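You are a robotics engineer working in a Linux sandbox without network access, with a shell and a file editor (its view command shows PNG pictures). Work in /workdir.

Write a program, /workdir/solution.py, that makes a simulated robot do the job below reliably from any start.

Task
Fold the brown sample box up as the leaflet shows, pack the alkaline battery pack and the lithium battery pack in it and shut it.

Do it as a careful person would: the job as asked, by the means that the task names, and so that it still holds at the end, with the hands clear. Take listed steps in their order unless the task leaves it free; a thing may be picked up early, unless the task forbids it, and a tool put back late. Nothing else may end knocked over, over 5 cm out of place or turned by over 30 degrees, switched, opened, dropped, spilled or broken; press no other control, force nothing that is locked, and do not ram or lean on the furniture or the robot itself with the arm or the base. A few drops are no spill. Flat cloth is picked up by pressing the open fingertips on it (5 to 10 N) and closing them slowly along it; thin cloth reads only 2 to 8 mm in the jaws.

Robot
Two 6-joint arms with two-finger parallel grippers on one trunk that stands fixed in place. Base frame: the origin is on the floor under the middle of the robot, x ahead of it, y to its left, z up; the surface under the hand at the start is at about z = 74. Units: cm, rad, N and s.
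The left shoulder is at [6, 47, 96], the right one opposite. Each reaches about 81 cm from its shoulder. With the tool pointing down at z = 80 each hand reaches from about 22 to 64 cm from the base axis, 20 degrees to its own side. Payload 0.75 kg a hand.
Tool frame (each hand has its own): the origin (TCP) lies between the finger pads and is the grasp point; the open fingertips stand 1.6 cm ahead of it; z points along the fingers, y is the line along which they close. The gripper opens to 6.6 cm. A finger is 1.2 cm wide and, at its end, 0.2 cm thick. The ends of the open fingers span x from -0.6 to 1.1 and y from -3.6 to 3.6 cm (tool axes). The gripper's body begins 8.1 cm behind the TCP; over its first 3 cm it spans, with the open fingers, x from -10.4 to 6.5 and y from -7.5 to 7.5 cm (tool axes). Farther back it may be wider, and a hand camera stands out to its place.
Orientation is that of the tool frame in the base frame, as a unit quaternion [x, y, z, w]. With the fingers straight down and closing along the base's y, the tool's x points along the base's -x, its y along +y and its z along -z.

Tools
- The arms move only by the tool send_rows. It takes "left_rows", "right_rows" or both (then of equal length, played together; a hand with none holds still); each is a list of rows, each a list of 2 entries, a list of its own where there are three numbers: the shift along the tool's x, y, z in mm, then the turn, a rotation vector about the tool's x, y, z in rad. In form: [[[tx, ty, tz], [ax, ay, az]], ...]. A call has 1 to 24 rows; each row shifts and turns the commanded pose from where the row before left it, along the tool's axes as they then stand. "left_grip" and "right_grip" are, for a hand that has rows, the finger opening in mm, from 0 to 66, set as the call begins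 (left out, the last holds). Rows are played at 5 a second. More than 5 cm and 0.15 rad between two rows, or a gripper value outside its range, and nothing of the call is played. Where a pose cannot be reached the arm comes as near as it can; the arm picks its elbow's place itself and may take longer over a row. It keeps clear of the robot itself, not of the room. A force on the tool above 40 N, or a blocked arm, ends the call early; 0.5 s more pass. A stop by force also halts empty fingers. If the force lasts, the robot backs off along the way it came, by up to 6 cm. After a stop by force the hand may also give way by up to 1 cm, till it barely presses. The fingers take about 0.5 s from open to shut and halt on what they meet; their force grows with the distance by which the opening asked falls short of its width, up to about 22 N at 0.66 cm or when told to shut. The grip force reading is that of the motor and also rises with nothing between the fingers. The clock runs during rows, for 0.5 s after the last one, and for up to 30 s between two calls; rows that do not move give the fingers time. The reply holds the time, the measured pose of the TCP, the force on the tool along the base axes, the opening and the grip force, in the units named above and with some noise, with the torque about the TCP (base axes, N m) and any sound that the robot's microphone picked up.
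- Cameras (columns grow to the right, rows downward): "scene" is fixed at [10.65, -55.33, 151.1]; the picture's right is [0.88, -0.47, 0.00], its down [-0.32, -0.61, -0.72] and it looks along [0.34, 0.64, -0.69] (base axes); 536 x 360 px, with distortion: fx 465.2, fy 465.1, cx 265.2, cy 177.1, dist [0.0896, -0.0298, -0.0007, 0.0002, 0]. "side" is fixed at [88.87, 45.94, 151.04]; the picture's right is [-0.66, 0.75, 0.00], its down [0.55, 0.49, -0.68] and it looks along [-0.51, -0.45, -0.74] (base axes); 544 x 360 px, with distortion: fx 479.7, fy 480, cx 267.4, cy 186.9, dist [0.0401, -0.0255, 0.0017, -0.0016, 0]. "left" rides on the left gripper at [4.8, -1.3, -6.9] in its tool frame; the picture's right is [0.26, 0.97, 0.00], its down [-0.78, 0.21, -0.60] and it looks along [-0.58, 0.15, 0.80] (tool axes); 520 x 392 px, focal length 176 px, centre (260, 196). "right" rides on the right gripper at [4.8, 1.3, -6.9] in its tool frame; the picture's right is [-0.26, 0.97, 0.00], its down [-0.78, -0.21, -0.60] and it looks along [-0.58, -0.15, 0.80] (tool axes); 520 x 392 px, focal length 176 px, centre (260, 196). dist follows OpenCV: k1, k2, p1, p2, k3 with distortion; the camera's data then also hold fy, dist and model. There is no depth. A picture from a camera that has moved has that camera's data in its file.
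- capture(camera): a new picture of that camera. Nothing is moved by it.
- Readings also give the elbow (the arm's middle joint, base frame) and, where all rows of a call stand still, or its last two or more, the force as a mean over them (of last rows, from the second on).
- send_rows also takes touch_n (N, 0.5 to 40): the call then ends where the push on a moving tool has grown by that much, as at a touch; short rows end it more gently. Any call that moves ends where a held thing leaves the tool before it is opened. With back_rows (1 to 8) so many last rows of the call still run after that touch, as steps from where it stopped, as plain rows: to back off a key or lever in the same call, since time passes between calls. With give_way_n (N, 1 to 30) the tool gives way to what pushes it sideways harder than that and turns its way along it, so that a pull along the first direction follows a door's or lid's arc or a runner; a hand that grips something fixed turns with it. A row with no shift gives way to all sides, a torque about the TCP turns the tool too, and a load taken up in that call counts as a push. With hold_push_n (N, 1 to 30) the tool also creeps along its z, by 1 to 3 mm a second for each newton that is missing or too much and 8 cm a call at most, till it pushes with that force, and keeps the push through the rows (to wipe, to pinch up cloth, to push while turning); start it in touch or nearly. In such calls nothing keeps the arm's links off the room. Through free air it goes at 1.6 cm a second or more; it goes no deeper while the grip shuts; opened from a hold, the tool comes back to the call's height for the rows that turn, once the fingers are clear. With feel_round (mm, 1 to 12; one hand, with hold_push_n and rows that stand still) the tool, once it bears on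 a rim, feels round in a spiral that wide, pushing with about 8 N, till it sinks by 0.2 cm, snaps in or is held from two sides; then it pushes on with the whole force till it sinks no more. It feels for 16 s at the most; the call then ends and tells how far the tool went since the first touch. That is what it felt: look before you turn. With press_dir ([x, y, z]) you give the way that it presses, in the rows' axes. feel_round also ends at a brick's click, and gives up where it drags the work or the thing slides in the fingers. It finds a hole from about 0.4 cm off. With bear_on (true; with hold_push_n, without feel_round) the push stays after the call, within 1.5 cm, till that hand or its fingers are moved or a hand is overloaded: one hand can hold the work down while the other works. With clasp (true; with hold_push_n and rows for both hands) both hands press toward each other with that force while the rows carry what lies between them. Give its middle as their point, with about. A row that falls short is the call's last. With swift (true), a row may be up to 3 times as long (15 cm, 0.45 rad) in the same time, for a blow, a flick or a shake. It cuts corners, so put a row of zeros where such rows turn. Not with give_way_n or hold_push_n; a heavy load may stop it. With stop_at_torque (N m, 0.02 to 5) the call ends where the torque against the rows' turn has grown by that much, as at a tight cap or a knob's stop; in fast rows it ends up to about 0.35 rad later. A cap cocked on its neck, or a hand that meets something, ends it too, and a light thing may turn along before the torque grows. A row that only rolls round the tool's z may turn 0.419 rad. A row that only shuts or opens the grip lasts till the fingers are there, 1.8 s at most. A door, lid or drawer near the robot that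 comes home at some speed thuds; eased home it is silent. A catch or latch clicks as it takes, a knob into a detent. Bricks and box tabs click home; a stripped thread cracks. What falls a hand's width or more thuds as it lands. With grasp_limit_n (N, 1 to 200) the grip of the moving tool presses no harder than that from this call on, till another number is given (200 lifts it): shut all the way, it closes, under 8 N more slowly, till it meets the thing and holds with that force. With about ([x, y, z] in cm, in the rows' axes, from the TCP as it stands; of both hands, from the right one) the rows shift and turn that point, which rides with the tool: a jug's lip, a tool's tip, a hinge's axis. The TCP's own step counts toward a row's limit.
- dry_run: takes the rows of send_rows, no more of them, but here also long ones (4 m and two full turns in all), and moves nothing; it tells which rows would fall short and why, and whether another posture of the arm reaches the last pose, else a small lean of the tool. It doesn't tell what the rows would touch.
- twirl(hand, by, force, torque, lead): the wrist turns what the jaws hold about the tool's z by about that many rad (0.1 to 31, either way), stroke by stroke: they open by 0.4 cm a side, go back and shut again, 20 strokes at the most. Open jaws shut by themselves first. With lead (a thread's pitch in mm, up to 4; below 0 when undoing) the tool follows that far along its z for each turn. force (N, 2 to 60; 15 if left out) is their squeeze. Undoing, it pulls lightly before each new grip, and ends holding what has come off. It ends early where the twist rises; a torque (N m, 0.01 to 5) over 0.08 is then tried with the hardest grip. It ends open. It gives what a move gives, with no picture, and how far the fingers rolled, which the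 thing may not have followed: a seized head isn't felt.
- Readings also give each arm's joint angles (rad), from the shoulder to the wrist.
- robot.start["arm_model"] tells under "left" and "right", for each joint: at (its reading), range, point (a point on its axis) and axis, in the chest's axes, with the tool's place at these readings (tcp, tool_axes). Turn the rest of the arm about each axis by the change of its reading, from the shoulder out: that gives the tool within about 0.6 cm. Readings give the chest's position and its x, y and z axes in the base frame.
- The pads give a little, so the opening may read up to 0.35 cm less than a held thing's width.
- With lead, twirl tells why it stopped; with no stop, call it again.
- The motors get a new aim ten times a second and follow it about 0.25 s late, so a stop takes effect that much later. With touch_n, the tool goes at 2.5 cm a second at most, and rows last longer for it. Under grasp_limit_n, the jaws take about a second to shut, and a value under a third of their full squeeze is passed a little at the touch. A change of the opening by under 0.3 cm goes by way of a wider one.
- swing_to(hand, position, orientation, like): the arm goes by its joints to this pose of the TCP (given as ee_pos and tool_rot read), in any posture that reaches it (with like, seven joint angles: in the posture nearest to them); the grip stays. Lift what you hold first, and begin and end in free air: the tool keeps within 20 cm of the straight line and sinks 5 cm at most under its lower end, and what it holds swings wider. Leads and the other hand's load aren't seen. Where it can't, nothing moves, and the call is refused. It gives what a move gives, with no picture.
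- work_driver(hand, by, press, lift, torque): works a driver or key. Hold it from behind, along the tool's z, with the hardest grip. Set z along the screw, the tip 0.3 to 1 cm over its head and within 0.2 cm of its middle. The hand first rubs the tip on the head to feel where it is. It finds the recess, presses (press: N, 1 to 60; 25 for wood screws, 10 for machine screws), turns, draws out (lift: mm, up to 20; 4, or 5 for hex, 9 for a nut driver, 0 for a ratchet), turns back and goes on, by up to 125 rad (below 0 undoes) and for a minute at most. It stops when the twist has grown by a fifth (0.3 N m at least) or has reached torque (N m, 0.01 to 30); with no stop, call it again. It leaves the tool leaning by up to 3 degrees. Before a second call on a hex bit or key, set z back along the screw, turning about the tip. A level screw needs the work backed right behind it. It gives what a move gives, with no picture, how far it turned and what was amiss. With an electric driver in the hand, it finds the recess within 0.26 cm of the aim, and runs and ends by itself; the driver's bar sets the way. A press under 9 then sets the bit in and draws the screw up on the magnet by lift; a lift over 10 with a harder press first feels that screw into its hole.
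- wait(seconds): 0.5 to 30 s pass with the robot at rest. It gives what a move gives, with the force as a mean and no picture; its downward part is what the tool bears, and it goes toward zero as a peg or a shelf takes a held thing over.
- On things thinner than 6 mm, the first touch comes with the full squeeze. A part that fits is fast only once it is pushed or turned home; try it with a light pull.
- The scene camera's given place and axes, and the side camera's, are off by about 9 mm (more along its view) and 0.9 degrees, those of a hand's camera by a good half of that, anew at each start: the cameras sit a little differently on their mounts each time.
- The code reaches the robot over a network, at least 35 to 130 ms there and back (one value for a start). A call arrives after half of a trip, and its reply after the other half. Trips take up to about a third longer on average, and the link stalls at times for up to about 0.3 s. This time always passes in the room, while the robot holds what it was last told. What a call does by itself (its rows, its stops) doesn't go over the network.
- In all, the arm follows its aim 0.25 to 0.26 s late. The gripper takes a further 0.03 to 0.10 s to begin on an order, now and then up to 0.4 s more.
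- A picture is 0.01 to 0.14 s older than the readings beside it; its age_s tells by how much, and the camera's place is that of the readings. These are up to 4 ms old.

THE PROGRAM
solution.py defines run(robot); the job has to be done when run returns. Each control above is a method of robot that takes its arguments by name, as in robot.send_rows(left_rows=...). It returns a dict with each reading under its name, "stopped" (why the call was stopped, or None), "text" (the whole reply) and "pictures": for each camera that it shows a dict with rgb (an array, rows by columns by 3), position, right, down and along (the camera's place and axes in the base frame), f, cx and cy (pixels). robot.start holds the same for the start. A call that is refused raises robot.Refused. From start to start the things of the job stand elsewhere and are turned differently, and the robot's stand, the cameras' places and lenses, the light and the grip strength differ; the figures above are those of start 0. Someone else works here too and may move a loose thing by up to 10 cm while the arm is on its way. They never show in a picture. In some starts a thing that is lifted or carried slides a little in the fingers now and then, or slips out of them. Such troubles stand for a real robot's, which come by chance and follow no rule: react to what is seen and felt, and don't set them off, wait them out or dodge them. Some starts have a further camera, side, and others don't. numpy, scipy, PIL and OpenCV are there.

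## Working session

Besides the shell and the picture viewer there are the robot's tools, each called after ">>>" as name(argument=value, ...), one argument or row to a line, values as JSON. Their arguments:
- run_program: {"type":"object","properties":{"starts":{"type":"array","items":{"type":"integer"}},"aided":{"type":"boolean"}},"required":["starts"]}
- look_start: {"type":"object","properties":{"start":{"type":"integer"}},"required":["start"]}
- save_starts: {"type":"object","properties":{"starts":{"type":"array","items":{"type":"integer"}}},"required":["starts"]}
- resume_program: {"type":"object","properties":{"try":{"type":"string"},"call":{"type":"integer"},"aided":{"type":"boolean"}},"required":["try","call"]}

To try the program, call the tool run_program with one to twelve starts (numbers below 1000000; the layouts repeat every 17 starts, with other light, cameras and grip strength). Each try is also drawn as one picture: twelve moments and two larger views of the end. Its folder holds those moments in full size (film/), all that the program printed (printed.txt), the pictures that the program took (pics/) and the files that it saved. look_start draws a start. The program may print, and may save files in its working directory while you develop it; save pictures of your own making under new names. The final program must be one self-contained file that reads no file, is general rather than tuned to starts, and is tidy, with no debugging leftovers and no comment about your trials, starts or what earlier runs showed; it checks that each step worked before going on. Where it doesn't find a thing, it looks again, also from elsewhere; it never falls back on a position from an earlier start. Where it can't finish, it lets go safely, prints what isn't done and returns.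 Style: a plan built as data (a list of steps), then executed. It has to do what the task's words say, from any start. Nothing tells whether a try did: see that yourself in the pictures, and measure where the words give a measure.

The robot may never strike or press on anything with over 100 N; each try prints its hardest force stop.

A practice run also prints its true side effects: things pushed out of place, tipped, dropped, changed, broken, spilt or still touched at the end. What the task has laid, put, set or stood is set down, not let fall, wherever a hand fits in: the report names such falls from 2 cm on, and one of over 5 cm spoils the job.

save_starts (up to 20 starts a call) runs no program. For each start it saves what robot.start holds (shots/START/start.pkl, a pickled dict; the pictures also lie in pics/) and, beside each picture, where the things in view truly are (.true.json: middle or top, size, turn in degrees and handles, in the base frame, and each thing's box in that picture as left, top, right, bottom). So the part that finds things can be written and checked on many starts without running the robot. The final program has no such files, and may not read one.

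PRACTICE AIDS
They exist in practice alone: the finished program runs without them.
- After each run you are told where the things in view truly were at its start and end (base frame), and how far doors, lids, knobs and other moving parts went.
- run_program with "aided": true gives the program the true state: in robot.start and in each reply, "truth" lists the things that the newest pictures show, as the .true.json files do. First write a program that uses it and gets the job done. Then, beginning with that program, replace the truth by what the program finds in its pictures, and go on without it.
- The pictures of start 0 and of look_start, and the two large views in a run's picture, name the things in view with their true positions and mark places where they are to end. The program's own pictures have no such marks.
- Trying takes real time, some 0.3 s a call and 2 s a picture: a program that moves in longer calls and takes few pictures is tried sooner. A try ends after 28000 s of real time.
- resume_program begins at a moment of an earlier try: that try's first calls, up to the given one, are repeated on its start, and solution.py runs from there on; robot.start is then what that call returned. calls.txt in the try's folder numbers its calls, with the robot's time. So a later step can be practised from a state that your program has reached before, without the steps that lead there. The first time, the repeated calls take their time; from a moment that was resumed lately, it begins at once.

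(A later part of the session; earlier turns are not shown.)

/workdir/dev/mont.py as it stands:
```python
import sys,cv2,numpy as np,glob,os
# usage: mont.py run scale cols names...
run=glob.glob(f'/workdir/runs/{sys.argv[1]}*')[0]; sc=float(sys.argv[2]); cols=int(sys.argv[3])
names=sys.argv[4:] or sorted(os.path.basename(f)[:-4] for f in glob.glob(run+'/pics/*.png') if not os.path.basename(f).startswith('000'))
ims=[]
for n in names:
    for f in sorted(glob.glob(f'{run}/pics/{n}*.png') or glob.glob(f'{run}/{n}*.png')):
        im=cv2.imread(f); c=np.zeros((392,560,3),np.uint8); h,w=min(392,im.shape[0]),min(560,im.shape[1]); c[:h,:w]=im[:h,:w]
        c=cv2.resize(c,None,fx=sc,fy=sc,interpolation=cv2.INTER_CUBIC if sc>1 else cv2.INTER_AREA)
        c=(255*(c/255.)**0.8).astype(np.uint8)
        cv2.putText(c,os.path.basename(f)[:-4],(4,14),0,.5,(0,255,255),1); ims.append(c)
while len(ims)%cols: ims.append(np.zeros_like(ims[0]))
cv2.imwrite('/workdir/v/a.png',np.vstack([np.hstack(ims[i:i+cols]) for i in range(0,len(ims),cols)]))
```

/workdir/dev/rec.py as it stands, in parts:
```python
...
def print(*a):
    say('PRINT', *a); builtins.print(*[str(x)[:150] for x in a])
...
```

```bash
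cd /workdir/dev; cat e_move.py g_hands.py; cat xlib.py | head -150; cat build.sh
```

```text
# ---------------------------------------------------------------- moving

STIFFNESS = np.array([150, 265, 230, 40, 50, 30]) * 100.0    # N cm / rad
FRICTION = np.radians([0.2, 0.35, 0.58, 0.3, 0.33, 0.3])
LOADED_FRICTION = np.radians([0, 1.0, 0, 0, 0, 0])
DROOP = np.radians([0, 1.4, 0.9, 0, 0, 0])


class Aim:
    """A pose that a tool is to truly reach, at so many cm a row, pressing with a force (N, base axes)."""

    def __init__(self, tool, pace=3.0, press=(0, 0, 0), by_joints=False):
        self.tool, self.pace, self.press, self.by_joints = tool, pace, np.array(press, float), by_joints


class Arm:
    """Turns aims into rows, leading each joint by the angle that its friction holds it back."""

    def __init__(self, world, hand, q):
        self.world, self.hand, self.chain = world, hand, world.chains[hand]
        self.lag = np.zeros((2, 6))
        self.restart(q, self.chain.forward(q))

    def restart(self, q, command):
        self.q, self.command, self.way, self.press = q, command, np.zeros(6), np.zeros(3)

    def lead(self, q, way, press):
        levers = self.chain.weight_levers(q)
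        tool, points, axes = self.chain.links(q)
        torque = np.cross(axes, apply(tool, [TIP_X, 0, TIP_Z]) - points) @ press
        learnt = (self.lag[0] * (1 - way) + self.lag[1] * (1 + way)) / 2
        return way * (FRICTION + LOADED_FRICTION * np.abs(levers)) - DROOP * levers + learnt + torque / STIFFNESS

    def posture(self, tool):
        """The readings for a tool pose, with the elbow up and the wrist bent down, and the miss."""
        heading = np.arctan2(*(tool[:2, 3] - self.chain.points[0, :2])[::-1])
        roll = (heading - np.arctan2(*-tool[1::-1, 0]) + np.pi) % (2 * np.pi) - np.pi
        sign = self.chain.axes[0, 2]
        guess = np.array([sign * heading, 0.3, 1.2, 0, 1.4, sign * np.clip(roll, -2.6, 2.6)])
        return self.world.readings_for(self.hand, tool, guess)

    def at_ease(self, tool):
        """Whether the arm reaches a pose with room to spare."""
        q, miss = self.posture(tool)
        points = self.chain.links(q)[1]
        return (miss < 0.1 and np.linalg.norm(points[4] - points[1]) < 58.8 and abs(q[4]) > 0.3
                and min((q - self.chain.low).min(), (self.chain.high - q).min()) > 0.15)

    def stations(self, aims, q):
        """The joint readings and force for each row along the aims."""
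        here, press, out = self.world.tool(self.hand, q), self.press, []
        for aim in aims:
            d = gap(here, aim.tool)
            if aim.by_joints:
                goal, miss = self.posture(aim.tool)
                if miss > 0.3:
                    raise Failed(f"the {self.hand} hand cannot reach {np.round(aim.tool[:3, 3], 1)}")
                count = int(max(np.linalg.norm(d[:3]) / aim.pace, np.abs(goal - q).max() / 0.125)) + 1
                out += [(p, aim.press) for p in np.linspace(q, goal, count + 1)[1:]]
                here, press, q = aim.tool, aim.press, goal
                continue
            count = int(np.ceil(max(np.linalg.norm(d[:3]) / aim.pace, np.linalg.norm(d[3:]) / min(0.11, 0.1 * aim.pace),
                                    np.linalg.norm(aim.press - press) / 4, 0.5)))
            for share in np.arange(1, count + 1) / count:
                q, miss = self.world.readings_for(self.hand, blend(here, aim.tool, share), q)
                if miss > 0.3:
                    raise Failed(f"the {self.hand} hand cannot reach {np.round(aim.tool[:3, 3], 1)}")
                out.append((q, press + share * (aim.press - press)))
            here, press = aim.tool, aim.press
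        return out

    def commands(self, stations, q):
        """The commanded poses that bring the arm from readings q through the stations."""
        out, way = [], self.way
        for target, press in stations:
            way = np.clip(way + (target - q) / 0.001, -1, 1)
            q = target
            out.append((self.chain.forward(q + self.lead(q, way, press)), q, way, press))
        return out

    def learn(self, before, q):
        """Take in how far the joints that just ran freely have fallen short."""
        ran = (np.abs(self.way) == 1) & ((q - before) * self.way > 0.004)
        short = np.clip(self.q - q, -0.01, 0.01) * ran
        self.lag += 0.5 * short * np.array([self.way < 0, self.way > 0])


def row_between(a, b):
    step = inverse(a) @ b
    return [(10 * step[:3, 3]).tolist(), rotvec_of(step[:3, :3]).tolist()]


class Rig:
    """The robot, driven by true poses."""

    def __init__(self, robot):
        self.robot, self.carrying, self.clicks = robot, False, 0
        self.world = World(robot.start)
        self.casts = {camera: colour_cast(picture["rgb"]) for camera, picture in robot.start["pictures"].items()}
        self.read(robot.start)
        self.arms = {hand: Arm(self.world, hand, self.joints[hand]) for hand in HANDS}

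    def read(self, reply):
        self.reply = reply
        self.clicks += str(reply.get("heard")).count("click")
        self.joints = {hand: np.array(reply[hand + "_joint angles"])[JOINTS] for hand in HANDS}
        self.widths = {hand: reply[hand + "_gripper_width"] for hand in HANDS}

    def tool(self, hand):
        return self.world.tool(hand, self.joints[hand])

    def measured(self, hand):
        return pose(self.reply[hand + "_ee_pos"], Rotation.from_quat(self.reply[hand + "_tool_rot"]).as_matrix())

    def wait(self, seconds):
        self.read(self.robot.wait(seconds=seconds))

    def view(self, camera, reply=None):
        picture = (reply or self.robot.capture(camera=camera))["pictures"][camera]
        return View(camera, picture, self.casts[camera], self.joints, self.widths)

    def swing(self, hand, target):
        """Go through free air by the joints; afterwards the commanded pose is known."""
        arm = self.arms[hand]
        q, _ = arm.posture(target)
        command = arm.chain.forward(q)
        try:
            self.read(self.robot.swing_to(hand=hand, position=command[:3, 3].tolist(),
                                          orientation=Rotation.from_matrix(command[:3, :3]).as_quat().tolist(),
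                                          like=np.insert(q, 2, 0).tolist()))
        except self.robot.Refused:
            return
        arm.restart(q, command)

    def move(self, aims, grips=None, free=False, **options):
        """Play {hand: [Aim, ...]} together; grips gives {hand: opening in cm}."""
        plans = {hand: arm.commands(arm.stations(aims[hand], self.joints[hand]), self.joints[hand]) if hand in aims
                 else [(arm.command, arm.q, arm.way, arm.press)] for hand, arm in self.arms.items()}
        rows = [{hand: plan[min(i, len(plan) - 1)] for hand, plan in plans.items()}
                for i in range(max(len(plan) for plan in plans.values()))]
        options.update({hand + "_grip": min(10 * width, 66) for hand, width in (grips or {}).items()})
        while rows:
            before, rows = self.joints, self.shortened(rows)
            hands = [hand for hand in HANDS if hand in aims or not np.allclose(rows[-1][hand][0], self.arms[hand].command)]
            rows = rows[self.play(hands, rows[:24], options):]
            for hand in aims if free else ():
                self.arms[hand].learn(before[hand], self.joints[hand])

    def shortened(self, rows):
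        """The same rows, with those that are too long cut up."""
        last, out = {hand: arm.command for hand, arm in self.arms.items()}, []
        for row in rows:
            steps = [gap(last[hand], state[0]) for hand, state in row.items()]
            count = int(max(max(np.linalg.norm(d[:3]) / 4.8, np.linalg.norm(d[3:]) / 0.145) for d in steps)) + 1
            for share in np.arange(1, count + 1) / count:
                out.append({hand: (blend(last[hand], state[0], share), *state[1:]) for hand, state in row.items()})
            last = {hand: state[0] for hand, state in row.items()}
        return out

    def play(self, hands, rows, options):
        """Send rows and tell how many were done. Card that slides out between the fingers only interrupts them."""
        call = dict(options)
        for hand in hands:
            commands = [self.arms[hand].command] + [row[hand][0] for row in rows]
            call[hand + "_rows"] = [row_between(a, b) for a, b in zip(commands, commands[1:])]
        try:
            self.read(self.robot.send_rows(**call))
        except self.robot.Refused as refusal:
            raise Failed(f"a move was refused: {refusal}") from None
        for hand in hands:
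            arm = self.arms[hand]
            arm.command, arm.q, arm.way, arm.press = rows[-1][hand]
        trouble = self.reply["stopped"] or ("out of reach" in self.reply["text"] and "out of reach")
        if not trouble:
            return len(rows)
        for hand in HANDS if self.reply["stopped"] else hands:
            self.arms[hand].restart(self.joints[hand], self.measured(hand))
        row = re.search(r"row (\d+).*left the tool", trouble)
        if row is None or self.carrying:
            raise Failed(f"a move was stopped: {trouble}")
        return min(int(row[1]), len(rows)) - 1


# ---------------------------------------------------------------- working at the box

PAD_X, PAD_HALF = 0.15, 0.75
HOLD, CREASE_TORQUE = 18.0, 27.0
NONE = np.zeros(3)
FEW_SHARES, MANY_SHARES = (1, 0.5, 0), (1, 0.75, 0.5, 0.25, 0, -0.25, -0.5)


def tilt(lean):
    return turn(np.radians(np.cross(EZ, lean)))


class Stance:
    """How a hand stands: the side that its camera is on, the degrees by which it leans back from the camera
    and over to a side, its opening, and the side of the finger whose tip is meant."""

    def __init__(self, camera, back=0.0, over=NONE, width=0.0, finger=NONE):
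        x = unit(camera)
        self.rot = tilt(over) @ tilt(-back * x) @ np.column_stack([x, np.cross(x, EZ), -EZ])
        self.width = width
        self.tip = np.array([PAD_X, np.sign(self.rot[:, 1] @ finger) * width / 2, TIP_Z])

    def tool_at(self, point):
        return pose(point + PAD_HALF * abs(self.rot[2, 0]) * EZ - self.rot @ self.tip, self.rot)

    def point_of(self, tool):
        return apply(tool, self.tip) - PAD_HALF * abs(tool[2, 0]) * EZ


def pointing(tip, ahead, camera):
    """The tool pose with the fingertips' middle at tip, the fingers pointing ahead and the camera to that side."""
    z = unit(ahead)
    y = unit(np.cross(z, camera))
    rot = np.column_stack([np.cross(y, z), y, z])
    return pose(tip - rot @ [PAD_X, 0, TIP_Z], rot)


class Lever:
    """A flat stretch of card that turns about one hinge, cut across at a place along that hinge.

    With a length below zero it is the stretch on the floor's side of the hinge."""

    def __init__(self, hinge, length, station=0.0):
        axis = PANELS[hinge][2]
        self.hinge, self.length, self.out = hinge, abs(length), np.sign(length) * np.cross(EZ, axis)
        self.pivot = hinge_point(hinge) + station * np.abs(axis)

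    def ray(self, angle):
        return cosd(angle) * self.out + sind(angle) * EZ

    def edge(self, angle):
        return self.pivot + self.length * self.ray(angle)


class Hands:
    """The two hands' moves and looks in the box frame. The bow hand works at the front wall, the stern hand at the lid."""

    def __init__(self, rig):
        self.rig, self.world = rig, rig.world
        self.holding, self.hoped, self.feared, self.attempt = {}, {}, [], 0

    def share_out(self):
        """Give each hand the end of the box that lies on its side."""
        self.bow, self.stern = HANDS if np.cos(self.world.part("box")[5]) < 0 else HANDS[::-1]
        self.near = EX if self.bow == "left" else -EX
        self.inward = {self.bow: EY, self.stern: -EY}

    def other(self, hand):
        return HANDS[hand == "left"]

    def all_views(self):
        return [self.rig.view(camera) for camera in (*self.world.fixed, *HANDS)]

    def take_in(self, views, outcomes=({},), doubt=1.0, spread=9.0):
        """Keep the outcome, given as {hinge: angle}, that fits the views best. Tells whether they show the box."""
        def suppose(outcome):
            self.world.box_may_have_moved(0.4 * doubt, 0.02 * doubt)
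            self.world.hinges_may_have_turned(doubt)
            for hinge, angle in outcome.items():
                self.world.expect(hinge, angle, spread)

        _, share, state = max((weigh(self.world, views, lambda outcome=outcome: suppose(outcome)) for outcome in outcomes),
                              key=lambda result: result[0])
        if share > 0.55:
            self.world.x, self.world.cov = state
            self.world.packs.update({colour: self.world.box() @ place for colour, place in self.world.stowed.items()})
        return share > 0.55

    def look(self, hand):
        """Bring the box's place up to date from a hand's camera, or else from all cameras."""
        if not self.take_in([self.rig.view(hand)]) and not self.take_in(self.all_views()[::-1], doubt=2.5):
            raise Failed("the box is not where it was")

    def outcomes(self, shares):
        """How the hinges would stand if they had turned by these shares of what was hoped for, or as was feared."""
        now = self.world.angles()
        return [{hinge: now[hinge] + share * (angle - now[hinge]) for hinge, angle in self.hoped.items()}
                for share in shares] + self.feared

    def check(self, hand, y, height=10.0, spread=9.0):
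        """Stand aside and see whether the hinges have turned as hoped, part of the way or not at all."""
        close = self.rig.view(hand)
        self.stand_aside(hand, y, height)
        views = [self.rig.view(hand), self.rig.view(self.other(hand)), close]
        if not self.take_in(views, self.outcomes(MANY_SHARES if self.attempt else FEW_SHARES), 2.0, spread):
            raise Failed("the box is not where it was")
        self.hoped, self.feared = {}, []

    def aim_at(self, tool, pace=3.0, press=NONE, by_joints=False):
        box = self.world.box()
        return Aim(box @ tool, pace, box[:3, :3] @ press, by_joints)

    def aim(self, stance, point, pace=3.0, press=NONE, by_joints=False):
        return self.aim_at(stance.tool_at(np.array(point, float)), pace, press, by_joints)

    def touch(self, hand, point, pace=3.0, press=NONE, by_joints=False):
        """An aim for the shut fingertips at a point in the base frame, leaning as far as the reach needs."""
        inward = (self.world.chains[hand].points[0] - point) * [1, 1, 0]
        lean = np.clip(2.8 * (np.linalg.norm(inward) - 53), 0, 42)
        return Aim(Stance(inward, -lean).tool_at(point), pace, press, by_joints)

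    def where(self, hand, stance):
        return stance.point_of(inverse(self.world.box()) @ self.rig.tool(hand))

    def follow(self, hand, *aims, width=None, free=False):
        self.rig.move({hand: aims}, None if width is None else {hand: width}, free=free)

    def rise(self, hand, height):
        """Aims that take the push off a hand where it is and lift its fingertips to a height."""
        tool = self.rig.tool(hand)
        now = apply(tool, [PAD_X, 0, TIP_Z])[2] - TABLE_Z
        self.holding.pop(hand, None)
        if now > height - 0.5:
            return []
        clear = pose(max(4.5 - now, 0) * EZ) @ tool
        return [Aim(tool, 1.0), Aim(clear, 2.0), Aim(clear @ pose((height - max(now, 4.5)) / tool[2, 2] * EZ))]

    def come(self, hand, stance, point, height=9.0):
        """Bring a hand over the walls to a point in free air."""
        point = np.array(point, float)
        above = point + stance.rot[:, 2] * max(height - point[2], 0) / stance.rot[2, 2]
        self.follow(hand, *self.rise(hand, height), self.aim(stance, above, 4.0, by_joints=True), free=False)
        self.follow(hand, self.aim(stance, point), width=stance.width, free=True)

    def stand_aside(self, hand, y, height=10.0):
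        stance = Stance(self.inward[hand], 25, width=self.rig.widths[hand])
        if abs(y) - np.sign(y) * self.where(hand, stance)[1] > 1.0 or hand in self.holding:
            self.come(hand, stance, (0, y, height), height)

    def hold(self, hand, x, y, width=6.0, back=25.0, surface=CARD):
        """Pin the card to the table with the open fingertips."""
        if hand in self.holding and tuple(self.holding[hand][1][:2]) == (x, y):
            return
        stance, point = Stance(self.inward[hand], back, width=width), np.array([x, y, surface])
        self.come(hand, stance, (x, y, max(5, surface + 2.5)))
        self.look(hand)
        self.follow(hand, self.aim(stance, point + 0.8 * EZ, 2.0), self.aim(stance, point, 0.5),
                    self.aim(stance, point, 0.5, -HOLD * EZ))
        self.holding[hand] = stance, point

    def bench(self, distance):
        """The pose in which the box is worked: across the robot and that far ahead of it."""
        return pose((distance, 2 * self.near[0], TABLE_Z), turn(np.pi * EZ * (self.bow == "left")))

    def way_to_bench(self, distance):
        """The shift and turn that the box needs, as far as they matter. It must not lie too near the robot."""
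        miss = gap(self.world.box(), self.bench(distance)) * [1, 1, 0, 0, 0, 1]
        return miss * (np.abs(miss) > [0.5 if miss[0] > 0 else 1.0, 2.5, 0, 0, 0, 0.06])

    def slide(self, hand, distance):
        """Draw the box along the table with the hand that holds it, till it lies square and that far ahead."""
        box, tool, miss = self.world.box(), self.rig.tool(hand), self.way_to_bench(distance)
        if miss.any():
            goal = pose(miss[:3]) @ about(box[:3, 3], miss[3:]) @ tool
            drag = 4 * miss[:3] / max(np.linalg.norm(miss[:3]), 1)
            self.follow(hand, Aim(tool, 1.0, -10 * EZ), Aim(goal, 1.0, drag - 10 * EZ), Aim(goal, 1.0, -HOLD * EZ))
            self.world.x[self.world.index["box"]] += miss
            self.world.box_may_have_moved(0.7, 0.04)

    def braced(self, hand, *aims):
        """Follow aims while the other hand holds against half of their hardest push."""
        brace = self.aim(*self.holding[self.other(hand)])
        brace.press = -0.5 * max((aim.press * [1, 1, 0] for aim in aims), key=np.linalg.norm) - HOLD * EZ
        self.rig.move({hand: aims, self.other(hand): [brace]})

    def approach(self, hand, stance, lever, start, overhang=0.0):
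        self.come(hand, stance, lever.edge(start) + (1 + overhang) * lever.out + 4.5 * EZ)
        self.look(hand)

    def stroke(self, hand, stance, lever, start, top, pushes, dwell, overhang=0.0):
        """Set a finger's pad against a panel's edge, carry the edge up its arc, hold it there and let it back.

        pushes tells, as (angle, N), how hard the pad bears on the edge; at first only friction lifts it.
        The finger comes down outside of card that overhangs the edge."""
        def push(angle):
            return np.interp(angle, *zip(*pushes))

        reach = np.interp(start, (0, 90), (0.8, 1.3))
        depth = min(lever.edge(start)[2], 1.2)
        touch = lever.edge(start) - depth * EZ
        low = -5 * EZ if depth < 0.6 else NONE
        self.follow(hand, self.aim(stance, touch + (reach + overhang) * lever.out + EZ, 2.0),
                    self.aim(stance, touch + reach * lever.out, 0.5, low))
        self.braced(hand, *[self.aim(stance, touch, 0.4, share * low - push(start) * lever.out) for share in (1, 0.3, 0.3)])

        def station(angle, bearing):
            across = np.interp(angle - start, (0, 15),
                               (0, CREASE_TORQUE * np.interp(angle, (40, 90, 130, 145), (1, 0.6, 0.6, 1.7))))
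            press = across / lever.length * lever.ray(angle + 90) - push(angle) * lever.ray(angle)
            tip = lever.edge(angle) - min(depth, lever.length / 4) * lever.ray(max(angle, 80))
            pace = lever.length * np.interp(angle - start, (2, 10, 60), (0.012, 0.04, 0.12 if depth < 0.6 else 0.16))
            return self.aim(stance, tip, pace if bearing else 2 * pace, press * bearing)

        count = int((top - start) / 8) + 2
        self.braced(hand, *[station(a, 1) for a in np.linspace(start + 2, top, count)])
        self.rig.wait(dwell)
        rest = 0.35 * (top - 10)
        self.braced(hand, *[station(a, 0) for a in np.linspace(top - 5, rest, count // 3 + 2)],
                    self.aim(stance, lever.edge(rest) + 1.5 * lever.out),
                    self.aim(stance, lever.edge(rest) + 1.5 * lever.out + 4 * EZ))
def mkstance(d):
    a = Stance(EX); a.__dict__.update(d); return a
_view = Rig.view
def _numbered(s, camera, reply=None):
    v = _view(s, camera, reply); v.call = len(s.robot.log) - 1; return v
Rig.view = _numbered
_Job = Job
class Job(_Job):
    """logging job; with truth and SHADOW, large errors of sight are logged and put right"""
    def restore(s, st):
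        rig, r = s.rig, s.rig.robot
        rig.world.x, rig.world.cov, rig.world.packs = st['x'], st['cov'], st['packs']; r.base = st['call']; r.truth = dict(st['truth'], **r.truth)
        for h in HANDS: rig.arms[h].__dict__.update(st[h])
        s.share_out(); s.room = st['room']; s.holding = {h: (mkstance(a), p) for h, (a, p) in st['holding'].items()}
    def mark(s, index):
        r = s.rig.robot; st = dict(r.start); st['pictures'] = {c: {k: v for k, v in p.items() if k != 'rgb'} for c, p in st['pictures'].items()}
        d = {'start': st, 'x': s.world.x.copy(), 'cov': s.world.cov.copy(), 'packs': dict(s.world.packs), 'call': r.base + len(r.log) - 1, 'truth': dict(r.truth), 'holding': {h: (dict(a.__dict__), p) for h, (a, p) in s.holding.items()}, 'room': s.room, 'done': index, 'stowed': dict(s.world.stowed)}
        for h in HANDS: d[h] = {k: np.copy(v) for k, v in s.rig.arms[h].__dict__.items() if isinstance(v, np.ndarray)}
        r.notes['mark', str(d['call'])] = d
    def take_in(s, views, outcomes=({},), doubt=1.0, spread=9.0):
        r, w = s.rig.robot, s.world; prior = (w.x.copy(), w.cov.copy(), dict(w.packs))
        ok = _Job.take_in(s, views, outcomes, doubt, spread)
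        r.notes['see', len(r.log) - 1] = dict(prior=prior, views=[(v.call, v.camera) for v in views], outcomes=outcomes, doubt=doubt, spread=spread, x=w.x.copy(), ok=ok, truth=r.hinges(), box=r.truth.get(''), step=s.words)
        A, T = w.angles(), r.hinges(); b = w.part('box')
        if T:
            t = true_box(r.truth); bad = {h: A[h] - T[h] for h in T if abs(A[h] - T[h]) > 4}
            say('   %s%s %.1f %.1f %.1f' % ('check' if len(outcomes) > 1 else 'look', '' if ok else ' UNSEEN', b[0] - t[0], b[1] - t[1], (np.degrees(b[5] - t[2]) + 180) % 360 - 180), 'err[%s]' % brief(bad), r.state())
            if SHADOW:
                for h, e in bad.items():
                    if abs(e) > 12 and r.when.get(h, -9) >= views[-1].call - 1: say('   BAD', short(h)); w.expect(h, T[h], 3)
        else: say('   %s%s %.1f %.1f %.1f #%d t%.0f |' % ('check' if len(outcomes) > 1 else 'look', '' if ok else ' UNSEEN', b[0], b[1], np.degrees(b[5]), r.base + len(r.log) - 1, r.clock), brief(A))
        return ok
    def tell_pack(s, what, colour):
        r = s.rig.robot; p = s.world.packs[colour]; t = r.truth.get({'red': 'alkaline', 'blue': 'lithium'}[colour] + ' battery pack'); yaw = np.degrees(np.arctan2(p[1, 0], p[0, 0]))
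        r.notes['pack', len(r.log) - 1] = dict(x=s.world.x.copy(), colour=colour, place=p, what=what)
        say('   %s %s %.1f %.1f %.1f %.0f tilt %.0f w %.2f' % (what, colour, *p[:3, 3], yaw, np.degrees(np.arccos(min(p[2, 2], 1))), s.rig.widths['left']), t and (t['centre'], t['yaw'], t['tilt']), '#%d' % (r.base + len(r.log) - 1))
    def see_pack(s, colour):
        ok = _Job.see_pack(s, colour); s.tell_pack('see' if ok else 'UNSEEN', colour); return ok
    def carry(s, colour, *p):
        _Job.carry(s, colour, *p); s.tell_pack('carry', colour)
    def follow(s, hand, *aims, **kw):
        _Job.follow(s, hand, *aims, **kw)
        if not kw.get('free') and not aims[-1].by_joints and any(a.press.any() for a in aims): s.tell(hand, aims)
    def braced(s, hand, *aims):
        _Job.braced(s, hand, *aims); s.tell(hand, aims)
    def tell(s, hand, aims):
        B = s.world.box(); tip = lambda t: apply(inverse(B) @ t, [PAD_X, 0, TIP_Z]); a = aims[-1]
        say(' ', hand[0], '%.1f %.1f %.1f e %.1f %.1f %.1f F %.0f %.0f %.0f' % (*tip(a.tool), *(tip(s.rig.tool(hand)) - tip(a.tool)), *(B[:3, :3].T @ s.rig.reply[hand + '_ft_force'])), s.rig.robot.state())
    words = 'survey'
def run(robot):
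    robot = Rec(robot); first = 0
    try:
        if RESUME:
            st = pickle.loads(base64.b64decode(RESUME)); robot.start = dict(st['start'], **{k: v for k, v in robot.start.items() if k != 'pictures'})
            job = Job(Rig(robot)); job.restore(st); first = FIRST if FIRST is not None else st['done']; job.world.stowed = st.get('stowed', {})
        else:
            job = Job(Rig(robot)); job.survey(); say('room', job.room, job.world.part('box'), robot.state()); job.make_way()
        plan = make_plan()
        for i, step in enumerate(plan):
            def action(job, f=step.action, i=i, step=step):
                job.mark(i); job.words = step.words; say('STEP', i, step.words, 'attempt', job.attempt, robot.state()); f[0](job, *f[1:]); robot.save()
            def check(job, f=step.check, i=i):
                global_first[0] = global_first[0] if i < global_first[0] else 0
                return i < global_first[0] or i >= STOP or f[0](job, *f[1:])
            step.action, step.check = (action,), (check,)
        global_first = [first]; todo = []
        try: execute(job, plan, todo); print('DONE', robot.state())
        except Failed as e: print('STOPPED', e, todo[:1]); job.release()
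        job.mark(STOP); job.all_views()
    except Exception: say(traceback.format_exc()); builtins.print(traceback.format_exc()[-120:])
    finally: robot.save()
#!/bin/bash
# usage: [R="run mark"] build.sh files...
cd /workdir/dev; cat [a-z]_*.py rec.py "$@" > ../solution.py
if [ -n "$R" ]; then python3 mkmark.py $R >> ../solution.py; fi
echo "STOP = ${STOP:-99}; FIRST = ${FIRST:-None}; $X" >> ../solution.py
python3 -m py_compile ../solution.py; date
```

```bash
cd /workdir/dev; python3 mont.py 062_start130 0.8 3 345_left 346_right 357_left 360_left 364_left 412_left 415_left 416_right 419_left; STOP=17 X="SHADOW = False" ./build.sh xlib.py
```

```text
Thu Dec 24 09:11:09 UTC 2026
```

View /workdir/v/a.png

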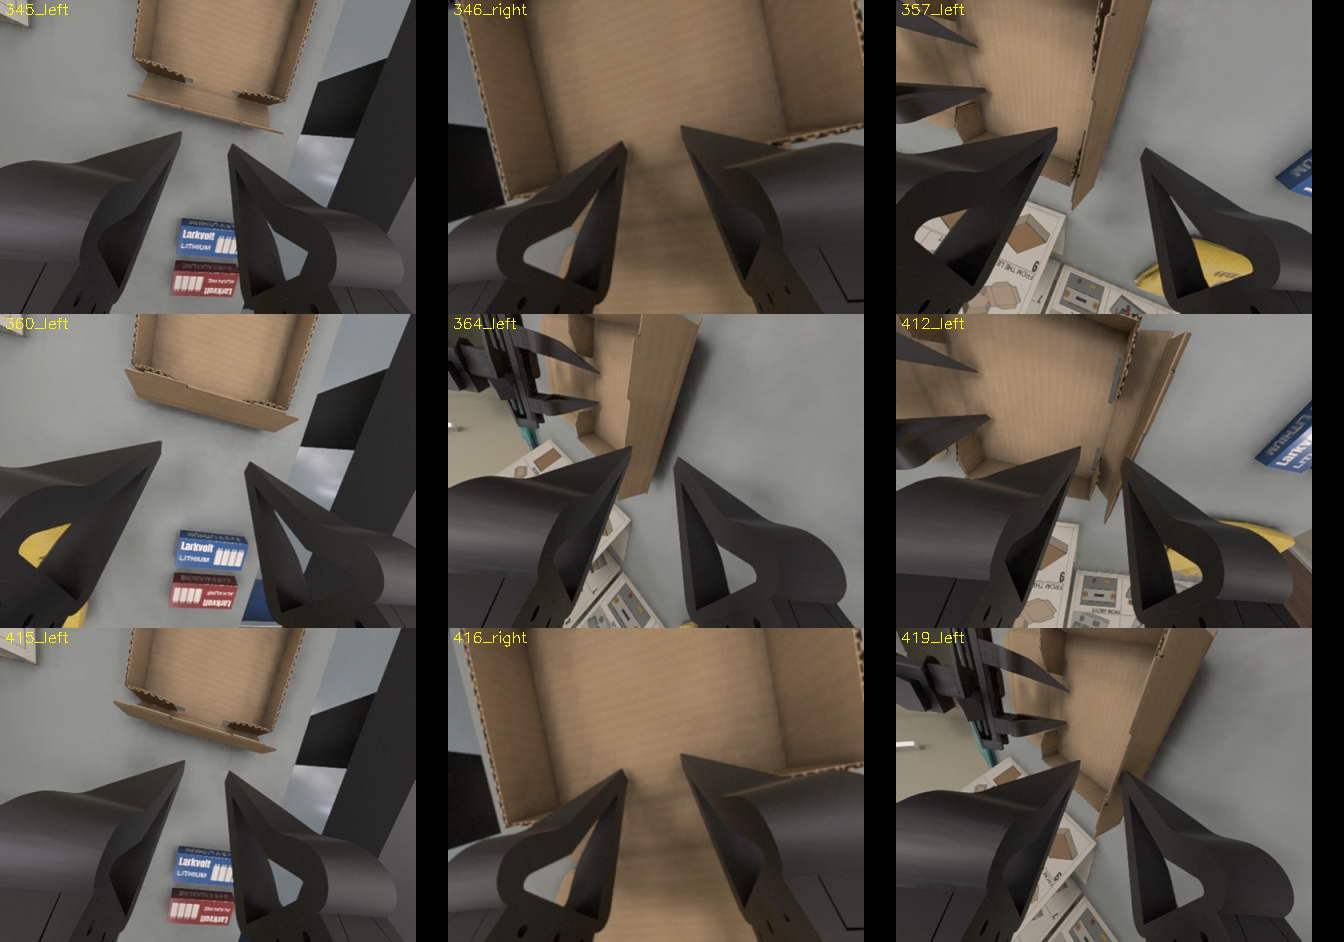

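>>> run_program(
  starts=[130],
  aided=true,
)

```text
start 130: the program ran to its end; ended at 717 s after 339 calls; force stops 0; side effects: sample box is still touched; picture: runs/063_start130/film.png
truly, at the start (base frame, cm): brown sample box middle [41.4, -7.9, 74.1], turned 146.0 degrees; alkaline battery pack middle [35.6, 21.5, 74.9], turned 10.0 degrees; brown sample box inside top [41.3, -8.1, 74.3], turned 146.0 degrees; lithium battery pack middle [47.3, 12.8, 74.9], turned -179.0 degrees; brown sample box back wall middle [36.0, -15.8, 74.1], turned to -0.0 degrees (shut 90.0, open 0.0); brown sample box left back ear middle [44.3, -21.4, 74.1], turned to 0.0 degrees (shut 90.0, open 0.0); brown sample box lid middle [30.9, -23.2, 74.1], turned to -0.0 degrees (shut 90.0, open 0.0); brown sample box left side middle [49.7, -13.6, 74.1], turned to 0.0 degrees (shut 90.0, open 0.0); brown sample box left lid wing middle [38.3, -28.5, 74.1], turned to 0.0 degrees (shut 90.0, open 0.0); brown sample box right back ear middle [27.9, -10.1, 74.1], turned to 0.0 degrees (shut 90.0, open 0.0); brown sample box right side middle [33.2, -2.2, 74.1], turned to 0.0 degrees (shut 90.0, open 0.0); brown sample box right lid wing middle [23.3, -18.3, 74.1], turned to 0.0 degrees (shut 90.0, open 0.0); brown sample box front wall middle [46.8, -0.1, 74.1], turned to -0.0 degrees (shut 90.0, open 0.0); brown sample box lid flap middle [26.1, -30.2, 74.1], turned to 0.0 degrees (shut 90.0, open 0.0); brown sample box left front ear middle [55.1, -5.7, 74.1], turned to 0.0 degrees (shut 90.0, open 0.0); brown sample box wall top middle [48.1, 1.7, 74.1], turned to 0.0 degrees (shut 90.0, open 0.0)
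truly, at the end (base frame, cm): brown sample box middle [37.4, 2.8, 74.1], turned -178.0 degrees; alkaline battery pack middle [33.6, 37.5, 74.9], turned -4.0 degrees; brown sample box inside top [37.4, 2.6, 74.3], turned -178.0 degrees; lithium battery pack middle [33.7, 29.4, 74.9], turned 177.0 degrees; brown sample box back wall middle [37.8, -6.8, 74.1], turned to 0.3 degrees (shut 90.0, open 0.0); brown sample box left back ear middle [43.8, -4.4, 76.0], turned to 89.3 degrees (shut 90.0, open 0.0); brown sample box right back ear middle [31.6, -5.0, 76.0], turned to 83.6 degrees (shut 90.0, open 0.0); brown sample box wall top middle [37.1, 10.1, 77.9], turned to 80.8 degrees (shut 90.0, open 0.0); brown sample box right side middle [29.2, 2.4, 76.0], turned to 88.7 degrees (shut 90.0, open 0.0); brown sample box left side middle [45.6, 3.1, 76.0], turned to 88.3 degrees (shut 90.0, open 0.0); brown sample box front wall middle [37.1, 10.4, 76.0], turned to 89.2 degrees (shut 90.0, open 0.0); brown sample box inner wall middle [37.2, 9.7, 76.1], turned to 98.0 degrees (shut 90.0, open 0.0); brown sample box lid middle [38.1, -15.8, 74.2], turned to -0.3 degrees (shut 90.0, open 0.0); brown sample box right lid wing middle [29.1, -16.4, 74.2], turned to 0.8 degrees (shut 90.0, open 0.0); brown sample box left lid wing middle [47.2, -15.7, 74.2], turned to 0.9 degrees (shut 90.0, open 0.0); brown sample box lid flap middle [38.5, -24.3, 74.2], turned to 0.1 degrees (shut 90.0, open 0.0)
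truly, parts that move: brown sample box back wall turns from 90 (shut) to 0 (open) degrees: -0 at the start, -0.8 to 14.4 on the way, 0.3 at the end; brown sample box left back ear turns from 90 (shut) to 0 (open) degrees: 0 at the start, -30.3 to 153.3 on the way, 89.3 at the end; brown sample box lid turns from 90 (shut) to 0 (open) degrees: -0 at the start, -0.3 to 6.3 on the way, -0.3 at the end; brown sample box left side turns from 90 (shut) to 0 (open) degrees: 0 at the start, 0 to 147.1 on the way, 88.3 at the end; brown sample box left lid wing turns from 90 (shut) to 0 (open) degrees: 0 at the start, 0 to 3.8 on the way, 0.9 at the end; brown sample box right back ear turns from 90 (shut) to 0 (open) degrees: 0 at the start, -56.3 to 152.9 on the way, 83.6 at the end; brown sample box right side turns from 90 (shut) to 0 (open) degrees: 0 at the start, 0 to 153.8 on the way, 88.7 at the end; brown sample box right lid wing turns from 90 (shut) to 0 (open) degrees: 0 at the start, 0 to 4.2 on the way, 0.8 at the end
DONE #335 t711 37.4 2.8 -178 | F:89 T:81 I:98 s+:89 e++:84 e+-:89 s-:88 e-+:89 e--:89
```

```bash
cd /workdir/dev; cat > probe.py <<'E'
import numpy as np
def run(robot):
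    T={}
    def take(r):
        for t in r.get('truth') or []: T[t['name']]=t
    take(robot.start)
    s=robot.start
    print({k:s[k] for k in s if k.startswith('left_') and 'joint' not in k})
    for c in ('scene','side','left','right'): take(robot.capture(camera=c))
E
cp probe.py ../solution.py; sed -n 1,60p rec.py; grep -n "STEP 1[3-6]" -A22 ../runs/063_start130/log.txt | tail -75 | cut -c1-170
```

```text
import pickle, traceback, builtins, base64, copy
RESUME = None; SHADOW = True
np.set_printoptions(precision=2, suppress=True, linewidth=200)
LOGF = open('log.txt', 'w')
def say(*a):
    builtins.print(*a, file=LOGF, flush=True)
def print(*a):
    say('PRINT', *a); builtins.print(*[str(x)[:150] for x in a])
class Rec:
    """development wrapper: logs every call"""
    def __init__(s, robot):
        s._r = robot; s.start = robot.start; s.Refused = robot.Refused; s.log = [('start', {}, s._slim(robot.start))]; s.notes = {}; s.truth = {}; s.clock = 0; s.base = 0; s._t(robot.start)
    def _t(s, r):
        s.clock = r.get('clock', s.clock)
        s.fresh = {t['name'].replace('brown sample box', '').strip(): t for t in r.get('truth', [])}
        for n, t in s.fresh.items():
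            o = s.truth.get(n)
            if o and 'yaw' in t and 'centre' in t and t['centre'][2] < 75.3 and np.hypot(*np.subtract(t['centre'], o['centre'])[:2]) > 3.6: say('  JUMP', n[:8], o['centre'], t['centre'], '#%d' % (len(s.log) - 1 + s.base))
        s.truth.update(s.fresh); s.when = getattr(s, 'when', None) if 'when' in s.__dict__ else {}
        s.when.update({TRUE_NAME[n]: len(s.log) - 1 for n in s.fresh if n in TRUE_NAME})
    def _slim(s, r):
        o = {k: v for k, v in r.items() if k not in ('pictures',)}
        o['pictures'] = {c: dict(p) for c, p in r.get('pictures', {}).items()}
        for p in o['pictures'].values():
            p['rgb'] = cv2.imencode('.png', p['rgb'])[1]
        return o
    def __getattr__(s, n):
        def f(**kw):
            r = getattr(s._r, n)(**kw); s.log.append((n, kw, s._slim(r))); s._t(r); s.heard(r); return r
        return f
    def heard(s, r):
        for l in r.get('text', '').split('\n'):
            if l.strip() and not re.match(r'(left|right)(_| joint| elbow)|clock|chest|truth|pict|taken|stops so', l) and 'camera' not in l: say('  !!', len(s.log) - 1 + s.base, l[:110])
    def save(s):
        pickle.dump({'log': s.log, 'notes': s.notes}, open('log.pkl', 'wb'))
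    def hinges(s):
        return {TRUE_NAME[n]: t['now'] for n, t in s.truth.items() if n in TRUE_NAME and 'now' in t}
    def state(s):
        x = s.truth.get('')
        return '#%d t%.0f %s | %s' % (s.base + len(s.log) - 1, s.clock, x and '%.1f %.1f %.0f%s' % (*x['centre'][:2], x['yaw'], ' tilt%s' % x['tilt'] if x['tilt'] else ''), brief(s.hinges()))
def short(h): return {'front': 'F', 'top': 'T', 'inner': 'I', 'back': 'B', 'lid': 'L', 'flap': 'P'}[h] if isinstance(h, str) else h[0][0] + ''.join('+' if k > 0 else '-' for k in h[1:])
def brief(A): return ' '.join('%s:%.0f' % (short(h), A[h]) for h in HINGES if abs(A.get(h, 0)) > 2.5)
TRUE_NAME = {'front wall': 'front', 'wall top': 'top', 'inner wall': 'inner', 'back wall': 'back', 'lid': 'lid', 'lid flap': 'flap'}
for _n, _s in (('right', 1), ('left', -1)):
    TRUE_NAME.update({_n + ' side': ('side', _s), _n + ' lid wing': ('wing', _s), _n + ' front ear': ('ear', _s, -1), _n + ' back ear': ('ear', _s, 1)})
def true_box(T):
    t = T['']; yaw = np.radians(t['yaw']); c = np.array(t['centre'][:2])
    return c[0], c[1], yaw
108:STEP 13 fold the front wall up attempt 0 #255 t533 37.0 2.2 -179 | F:20 s+:89 e++:84 e+-:90 s-:86 e-+:89 e--:90
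109-   look 0.3 -0.5 -0.7 err[e++:9] #258 t542 37.0 2.2 -179 | F:20 s+:89 e++:84 e+-:90 s-:86 e-+:89 e--:90
110-  r 0.0 4.0 0.6 e 0.1 -0.2 -0.0 F -3 -4 18 #259 t546 37.0 2.3 -179 | F:20 s+:89 e++:84 e+-:90 s-:86 e-+:89 e--:90
111-  r -0.6 3.9 0.6 e 0.3 -0.1 -0.0 F 4 0 18 #260 t548 37.4 2.4 -179 | F:20 s+:89 e++:84 e+-:90 s-:86 e-+:89 e--:90
112-   look 0.3 -0.4 -0.4 err[I:-4 e++:9] #263 t552 37.4 2.4 -179 | F:20 s+:89 e++:84 e+-:90 s-:86 e-+:89 e--:90
113-  l 0.0 -12.8 2.4 e 0.1 0.4 0.1 F 5 -6 2 #265 t556 37.4 2.4 -178 | F:20 s+:89 e++:84 e+-:90 s-:86 e-+:89 e--:90
114-  l 0.0 -5.3 7.5 e 0.1 0.1 0.0 F 6 -10 1 #266 t561 37.3 2.3 -179 | F:87 T:6 I:5 s+:89 e++:84 e+-:90 s-:86 e-+:89 e--:90
115-  l 0.0 -13.9 8.6 e 0.1 0.0 -0.3 F 2 -1 -5 #268 t570 37.3 2.3 -179 | F:46 s+:89 e++:84 e+-:90 s-:86 e-+:89 e--:90
116-   check 0.3 -0.5 -0.7 err[I:-7 e++:10 e-+:5] #271 t570 37.3 2.3 -179 | F:46 s+:89 e++:84 e+-:90 s-:86 e-+:89 e--:90
117:STEP 14 crease the front wall's top attempt 0 #271 t570 37.3 2.3 -179 | F:46 s+:89 e++:84 e+-:90 s-:86 e-+:89 e--:90
118-   look 0.2 -0.5 -0.3 err[I:-7 e++:11 e-+:4] #274 t578 37.4 2.3 -179 | F:46 s+:89 e++:84 e+-:90 s-:86 e-+:89 e--:90
119-  r 0.0 5.5 0.7 e -0.3 -0.1 -0.0 F -1 -4 17 #275 t581 37.5 2.4 -179 | F:46 s+:89 e++:84 e+-:90 s-:86 e-+:89 e--:90
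120-   look 0.4 -0.6 -0.4 err[I:-7 e++:11 e-+:4] #278 t584 37.5 2.4 -179 | F:46 s+:89 e++:84 e+-:90 s-:86 e-+:89 e--:90
121-  l 0.0 -11.2 1.5 e -0.0 0.1 0.3 F 8 -11 14 #281 t591 37.4 2.4 -178 | F:22 T:84 I:9 s+:89 e++:84 e+-:90 s-:86 e-+:89 e--:90
122-  l 0.0 -11.1 1.7 e -0.0 0.0 0.0 F -9 7 0 #283 t599 37.4 2.3 -178 | F:20 T:53 s+:89 e++:84 e+-:90 s-:86 e-+:89 e--:90
123-   check 0.4 -0.7 -1.0 err[e++:11] #289 t606 37.4 2.4 -178 | F:32 T:51 s+:89 e++:84 e+-:90 s-:86 e-+:89 e--:90
124:STEP 15 fold the front wall up again attempt 0 #289 t606 37.4 2.4 -178 | F:32 T:51 s+:89 e++:84 e+-:90 s-:86 e-+:89 e--:90
125-   look 0.3 -0.7 -1.3 err[e++:11] #292 t616 37.4 2.4 -178 | F:32 T:51 s+:89 e++:84 e+-:90 s-:86 e-+:89 e--:90
126-  l 0.0 -8.2 1.7 e 0.2 1.1 0.4 F 6 -8 3 #294 t620 37.3 2.3 -178 | F:41 T:50 s+:89 e++:84 e+-:90 s-:86 e-+:89 e--:90
127-  l 0.0 -5.1 3.9 e 0.0 0.3 0.0 F 9 -14 1 #296 t628 37.3 2.3 -179 tilt1 | F:89 T:50 s+:89 e++:84 e+-:90 s-:86 e-+:89 e--:90
128-  l 0.0 -9.9 6.6 e 0.3 0.1 -0.4 F 1 -1 -6 #298 t640 37.3 2.3 -179 | F:51 T:50 s+:89 e++:84 e+-:90 s-:86 e-+:89 e--:90
129-   check 0.4 -0.5 -1.2 err[e++:12] #303 t646 37.3 2.3 -178 | F:51 T:50 s+:89 e++:84 e+-:90 s-:86 e-+:89 e--:90
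130:STEP 16 roll the inner wall over the ears till its tabs click attempt 0 #303 t646 37.3 2.3 -178 | F:51 T:50 s+:89 e++:84 e+-:90 s-:86 e-+:89 e--:90
131-   look 0.4 -0.4 -0.9 err[e++:11] #306 t656 37.3 2.4 -178 | F:51 T:50 s+:89 e++:84 e+-:90 s-:86 e-+:89 e--:90
132-  l 0.0 -7.8 3.9 e -0.0 0.4 0.3 F 5 -7 6 #307 t659 37.4 2.4 -178 | F:72 T:73 I:3 s+:89 e++:84 e+-:90 s-:86 e-+:89 e--:90
133-  l 0.0 -7.1 3.8 e -0.1 0.4 0.3 F 7 -8 6 #308 t661 37.4 2.4 -178 | F:86 T:66 I:3 s+:89 e++:84 e+-:90 s-:86 e-+:89 e--:90
134-  l -0.0 -6.8 3.6 e -0.1 0.1 -0.0 F 5 -7 5 #309 t662 37.4 2.4 -178 | F:87 T:86 I:6 s+:89 e++:84 e+-:90 s-:88 e-+:89 e--:91
135-  l -0.0 -6.6 2.9 e -0.1 0.0 -0.1 F 5 -8 9 #310 t664 37.4 2.5 -178 | F:91 T:99 I:17 s+:90 e++:84 e+-:93 s-:91 e-+:89 e--:94
136-  l -0.0 -6.5 1.9 e 0.4 0.2 -0.6 F 6 -6 5 #311 t665 37.4 2.5 -178 | F:91 T:98 I:44 s+:91 e++:84 e+-:93 s-:91 e-+:89 e--:94
137-  !! 324 heard: click, click
138-   check 0.4 -0.7 -0.3 err[e++:11] #335 t711 37.4 2.8 -178 | F:89 T:81 I:98 s+:89 e++:84 e+-:89 s-:88 e-+:89 e--:89
139-PRINT DONE #335 t711 37.4 2.8 -178 | F:89 T:81 I:98 s+:89 e++:84 e+-:89 s-:88 e-+:89 e--:89
```

>>> resume_program(
  try="062_start130",
  call=319,
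  aided=true,
)

```text
start 130: the program ran to its end; ended at 680 s after 4 calls; force stops 0; side effects: sample box is still touched; picture: runs/064_start130/film.png
truly, at the start (base frame, cm): brown sample box middle [41.4, -7.9, 74.1], turned 146.0 degrees; alkaline battery pack middle [35.6, 21.5, 74.9], turned 10.0 degrees; brown sample box inside top [41.3, -8.1, 74.3], turned 146.0 degrees; lithium battery pack middle [47.3, 12.8, 74.9], turned -179.0 degrees; brown sample box back wall middle [36.0, -15.8, 74.1], turned to -0.0 degrees (shut 90.0, open 0.0); brown sample box left back ear middle [44.3, -21.4, 74.1], turned to 0.0 degrees (shut 90.0, open 0.0); brown sample box lid middle [30.9, -23.2, 74.1], turned to -0.0 degrees (shut 90.0, open 0.0); brown sample box left side middle [49.7, -13.6, 74.1], turned to 0.0 degrees (shut 90.0, open 0.0); brown sample box left lid wing middle [38.3, -28.5, 74.1], turned to 0.0 degrees (shut 90.0, open 0.0); brown sample box right back ear middle [27.9, -10.1, 74.1], turned to 0.0 degrees (shut 90.0, open 0.0); brown sample box right side middle [33.2, -2.2, 74.1], turned to 0.0 degrees (shut 90.0, open 0.0); brown sample box right lid wing middle [23.3, -18.3, 74.1], turned to 0.0 degrees (shut 90.0, open 0.0); brown sample box front wall middle [46.8, -0.1, 74.1], turned to -0.0 degrees (shut 90.0, open 0.0); brown sample box lid flap middle [26.1, -30.2, 74.1], turned to 0.0 degrees (shut 90.0, open 0.0); brown sample box left front ear middle [55.1, -5.7, 74.1], turned to 0.0 degrees (shut 90.0, open 0.0); brown sample box wall top middle [48.1, 1.7, 74.1], turned to 0.0 degrees (shut 90.0, open 0.0)
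truly, at the end (base frame, cm): brown sample box middle [37.3, 1.1, 74.1], turned 179.0 degrees; alkaline battery pack middle [32.6, 38.5, 74.9], turned 1.0 degrees; brown sample box inside top [37.3, 1.0, 74.3], turned 179.0 degrees; lithium battery pack middle [32.9, 30.5, 74.9], turned -179.0 degrees; brown sample box back wall middle [37.2, -8.4, 74.1], turned to 0.2 degrees (shut 90.0, open 0.0); brown sample box inner wall middle [37.4, 10.6, 79.5], turned to 0.9 degrees (shut 90.0, open 0.0); brown sample box right back ear middle [31.1, -6.2, 76.0], turned to 86.2 degrees (shut 90.0, open 0.0); brown sample box wall top middle [37.4, 11.0, 77.4], turned to 49.5 degrees (shut 90.0, open 0.0); brown sample box left back ear middle [43.4, -6.2, 76.2], turned to 90.3 degrees (shut 90.0, open 0.0); brown sample box front wall middle [37.4, 10.0, 75.6], turned to 51.7 degrees (shut 90.0, open 0.0); brown sample box left front ear middle [43.4, 8.5, 76.2], turned to 87.6 degrees (shut 90.0, open 0.0); brown sample box right side middle [29.1, 1.2, 76.0], turned to 88.5 degrees (shut 90.0, open 0.0); brown sample box right front ear middle [31.4, 8.6, 76.0], turned to 89.5 degrees (shut 90.0, open 0.0); brown sample box left side middle [45.6, 1.0, 76.0], turned to 84.1 degrees (shut 90.0, open 0.0); brown sample box lid middle [37.1, -17.4, 74.2], turned to -0.2 degrees (shut 90.0, open 0.0); brown sample box right lid wing middle [28.0, -17.5, 74.2], turned to 0.9 degrees (shut 90.0, open 0.0)
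truly, parts that move: brown sample box back wall turns from 90 (shut) to 0 (open) degrees: -0 at the start, -0.7 to 14.3 on the way, 0.2 at the end; brown sample box left back ear turns from 90 (shut) to 0 (open) degrees: 0 at the start, -24.4 to 155 on the way, 90.3 at the end; brown sample box lid turns from 90 (shut) to 0 (open) degrees: -0 at the start, -0.4 to 6.2 on the way, -0.2 at the end; brown sample box left side turns from 90 (shut) to 0 (open) degrees: 0 at the start, 0 to 144.8 on the way, 84.1 at the end; brown sample box left lid wing turns from 90 (shut) to 0 (open) degrees: 0 at the start, 0 to 3.7 on the way, 1 at the end; brown sample box right back ear turns from 90 (shut) to 0 (open) degrees: 0 at the start, -57.9 to 153.4 on the way, 86.2 at the end; brown sample box right side turns from 90 (shut) to 0 (open) degrees: 0 at the start, 0 to 154.2 on the way, 88.5 at the end; brown sample box right lid wing turns from 90 (shut) to 0 (open) degrees: 0 at the start, 0 to 4.2 on the way, 0.9 at the end
{'left_ee_pos': [36.56, 14.01, 82.11], 'left_tool_rot': [-0.015, 0.94, -0.338, -0.049], 'left_ft_force': [-7.1, 4.6, 3.4], 'left_ft_torque': [0.04, 0.05, -0.1], 'left_gripper_width': 3.11, 'left_grasp_force': 0.1, 'left_elbow': [21.7, 37.09, 120.3]}
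```

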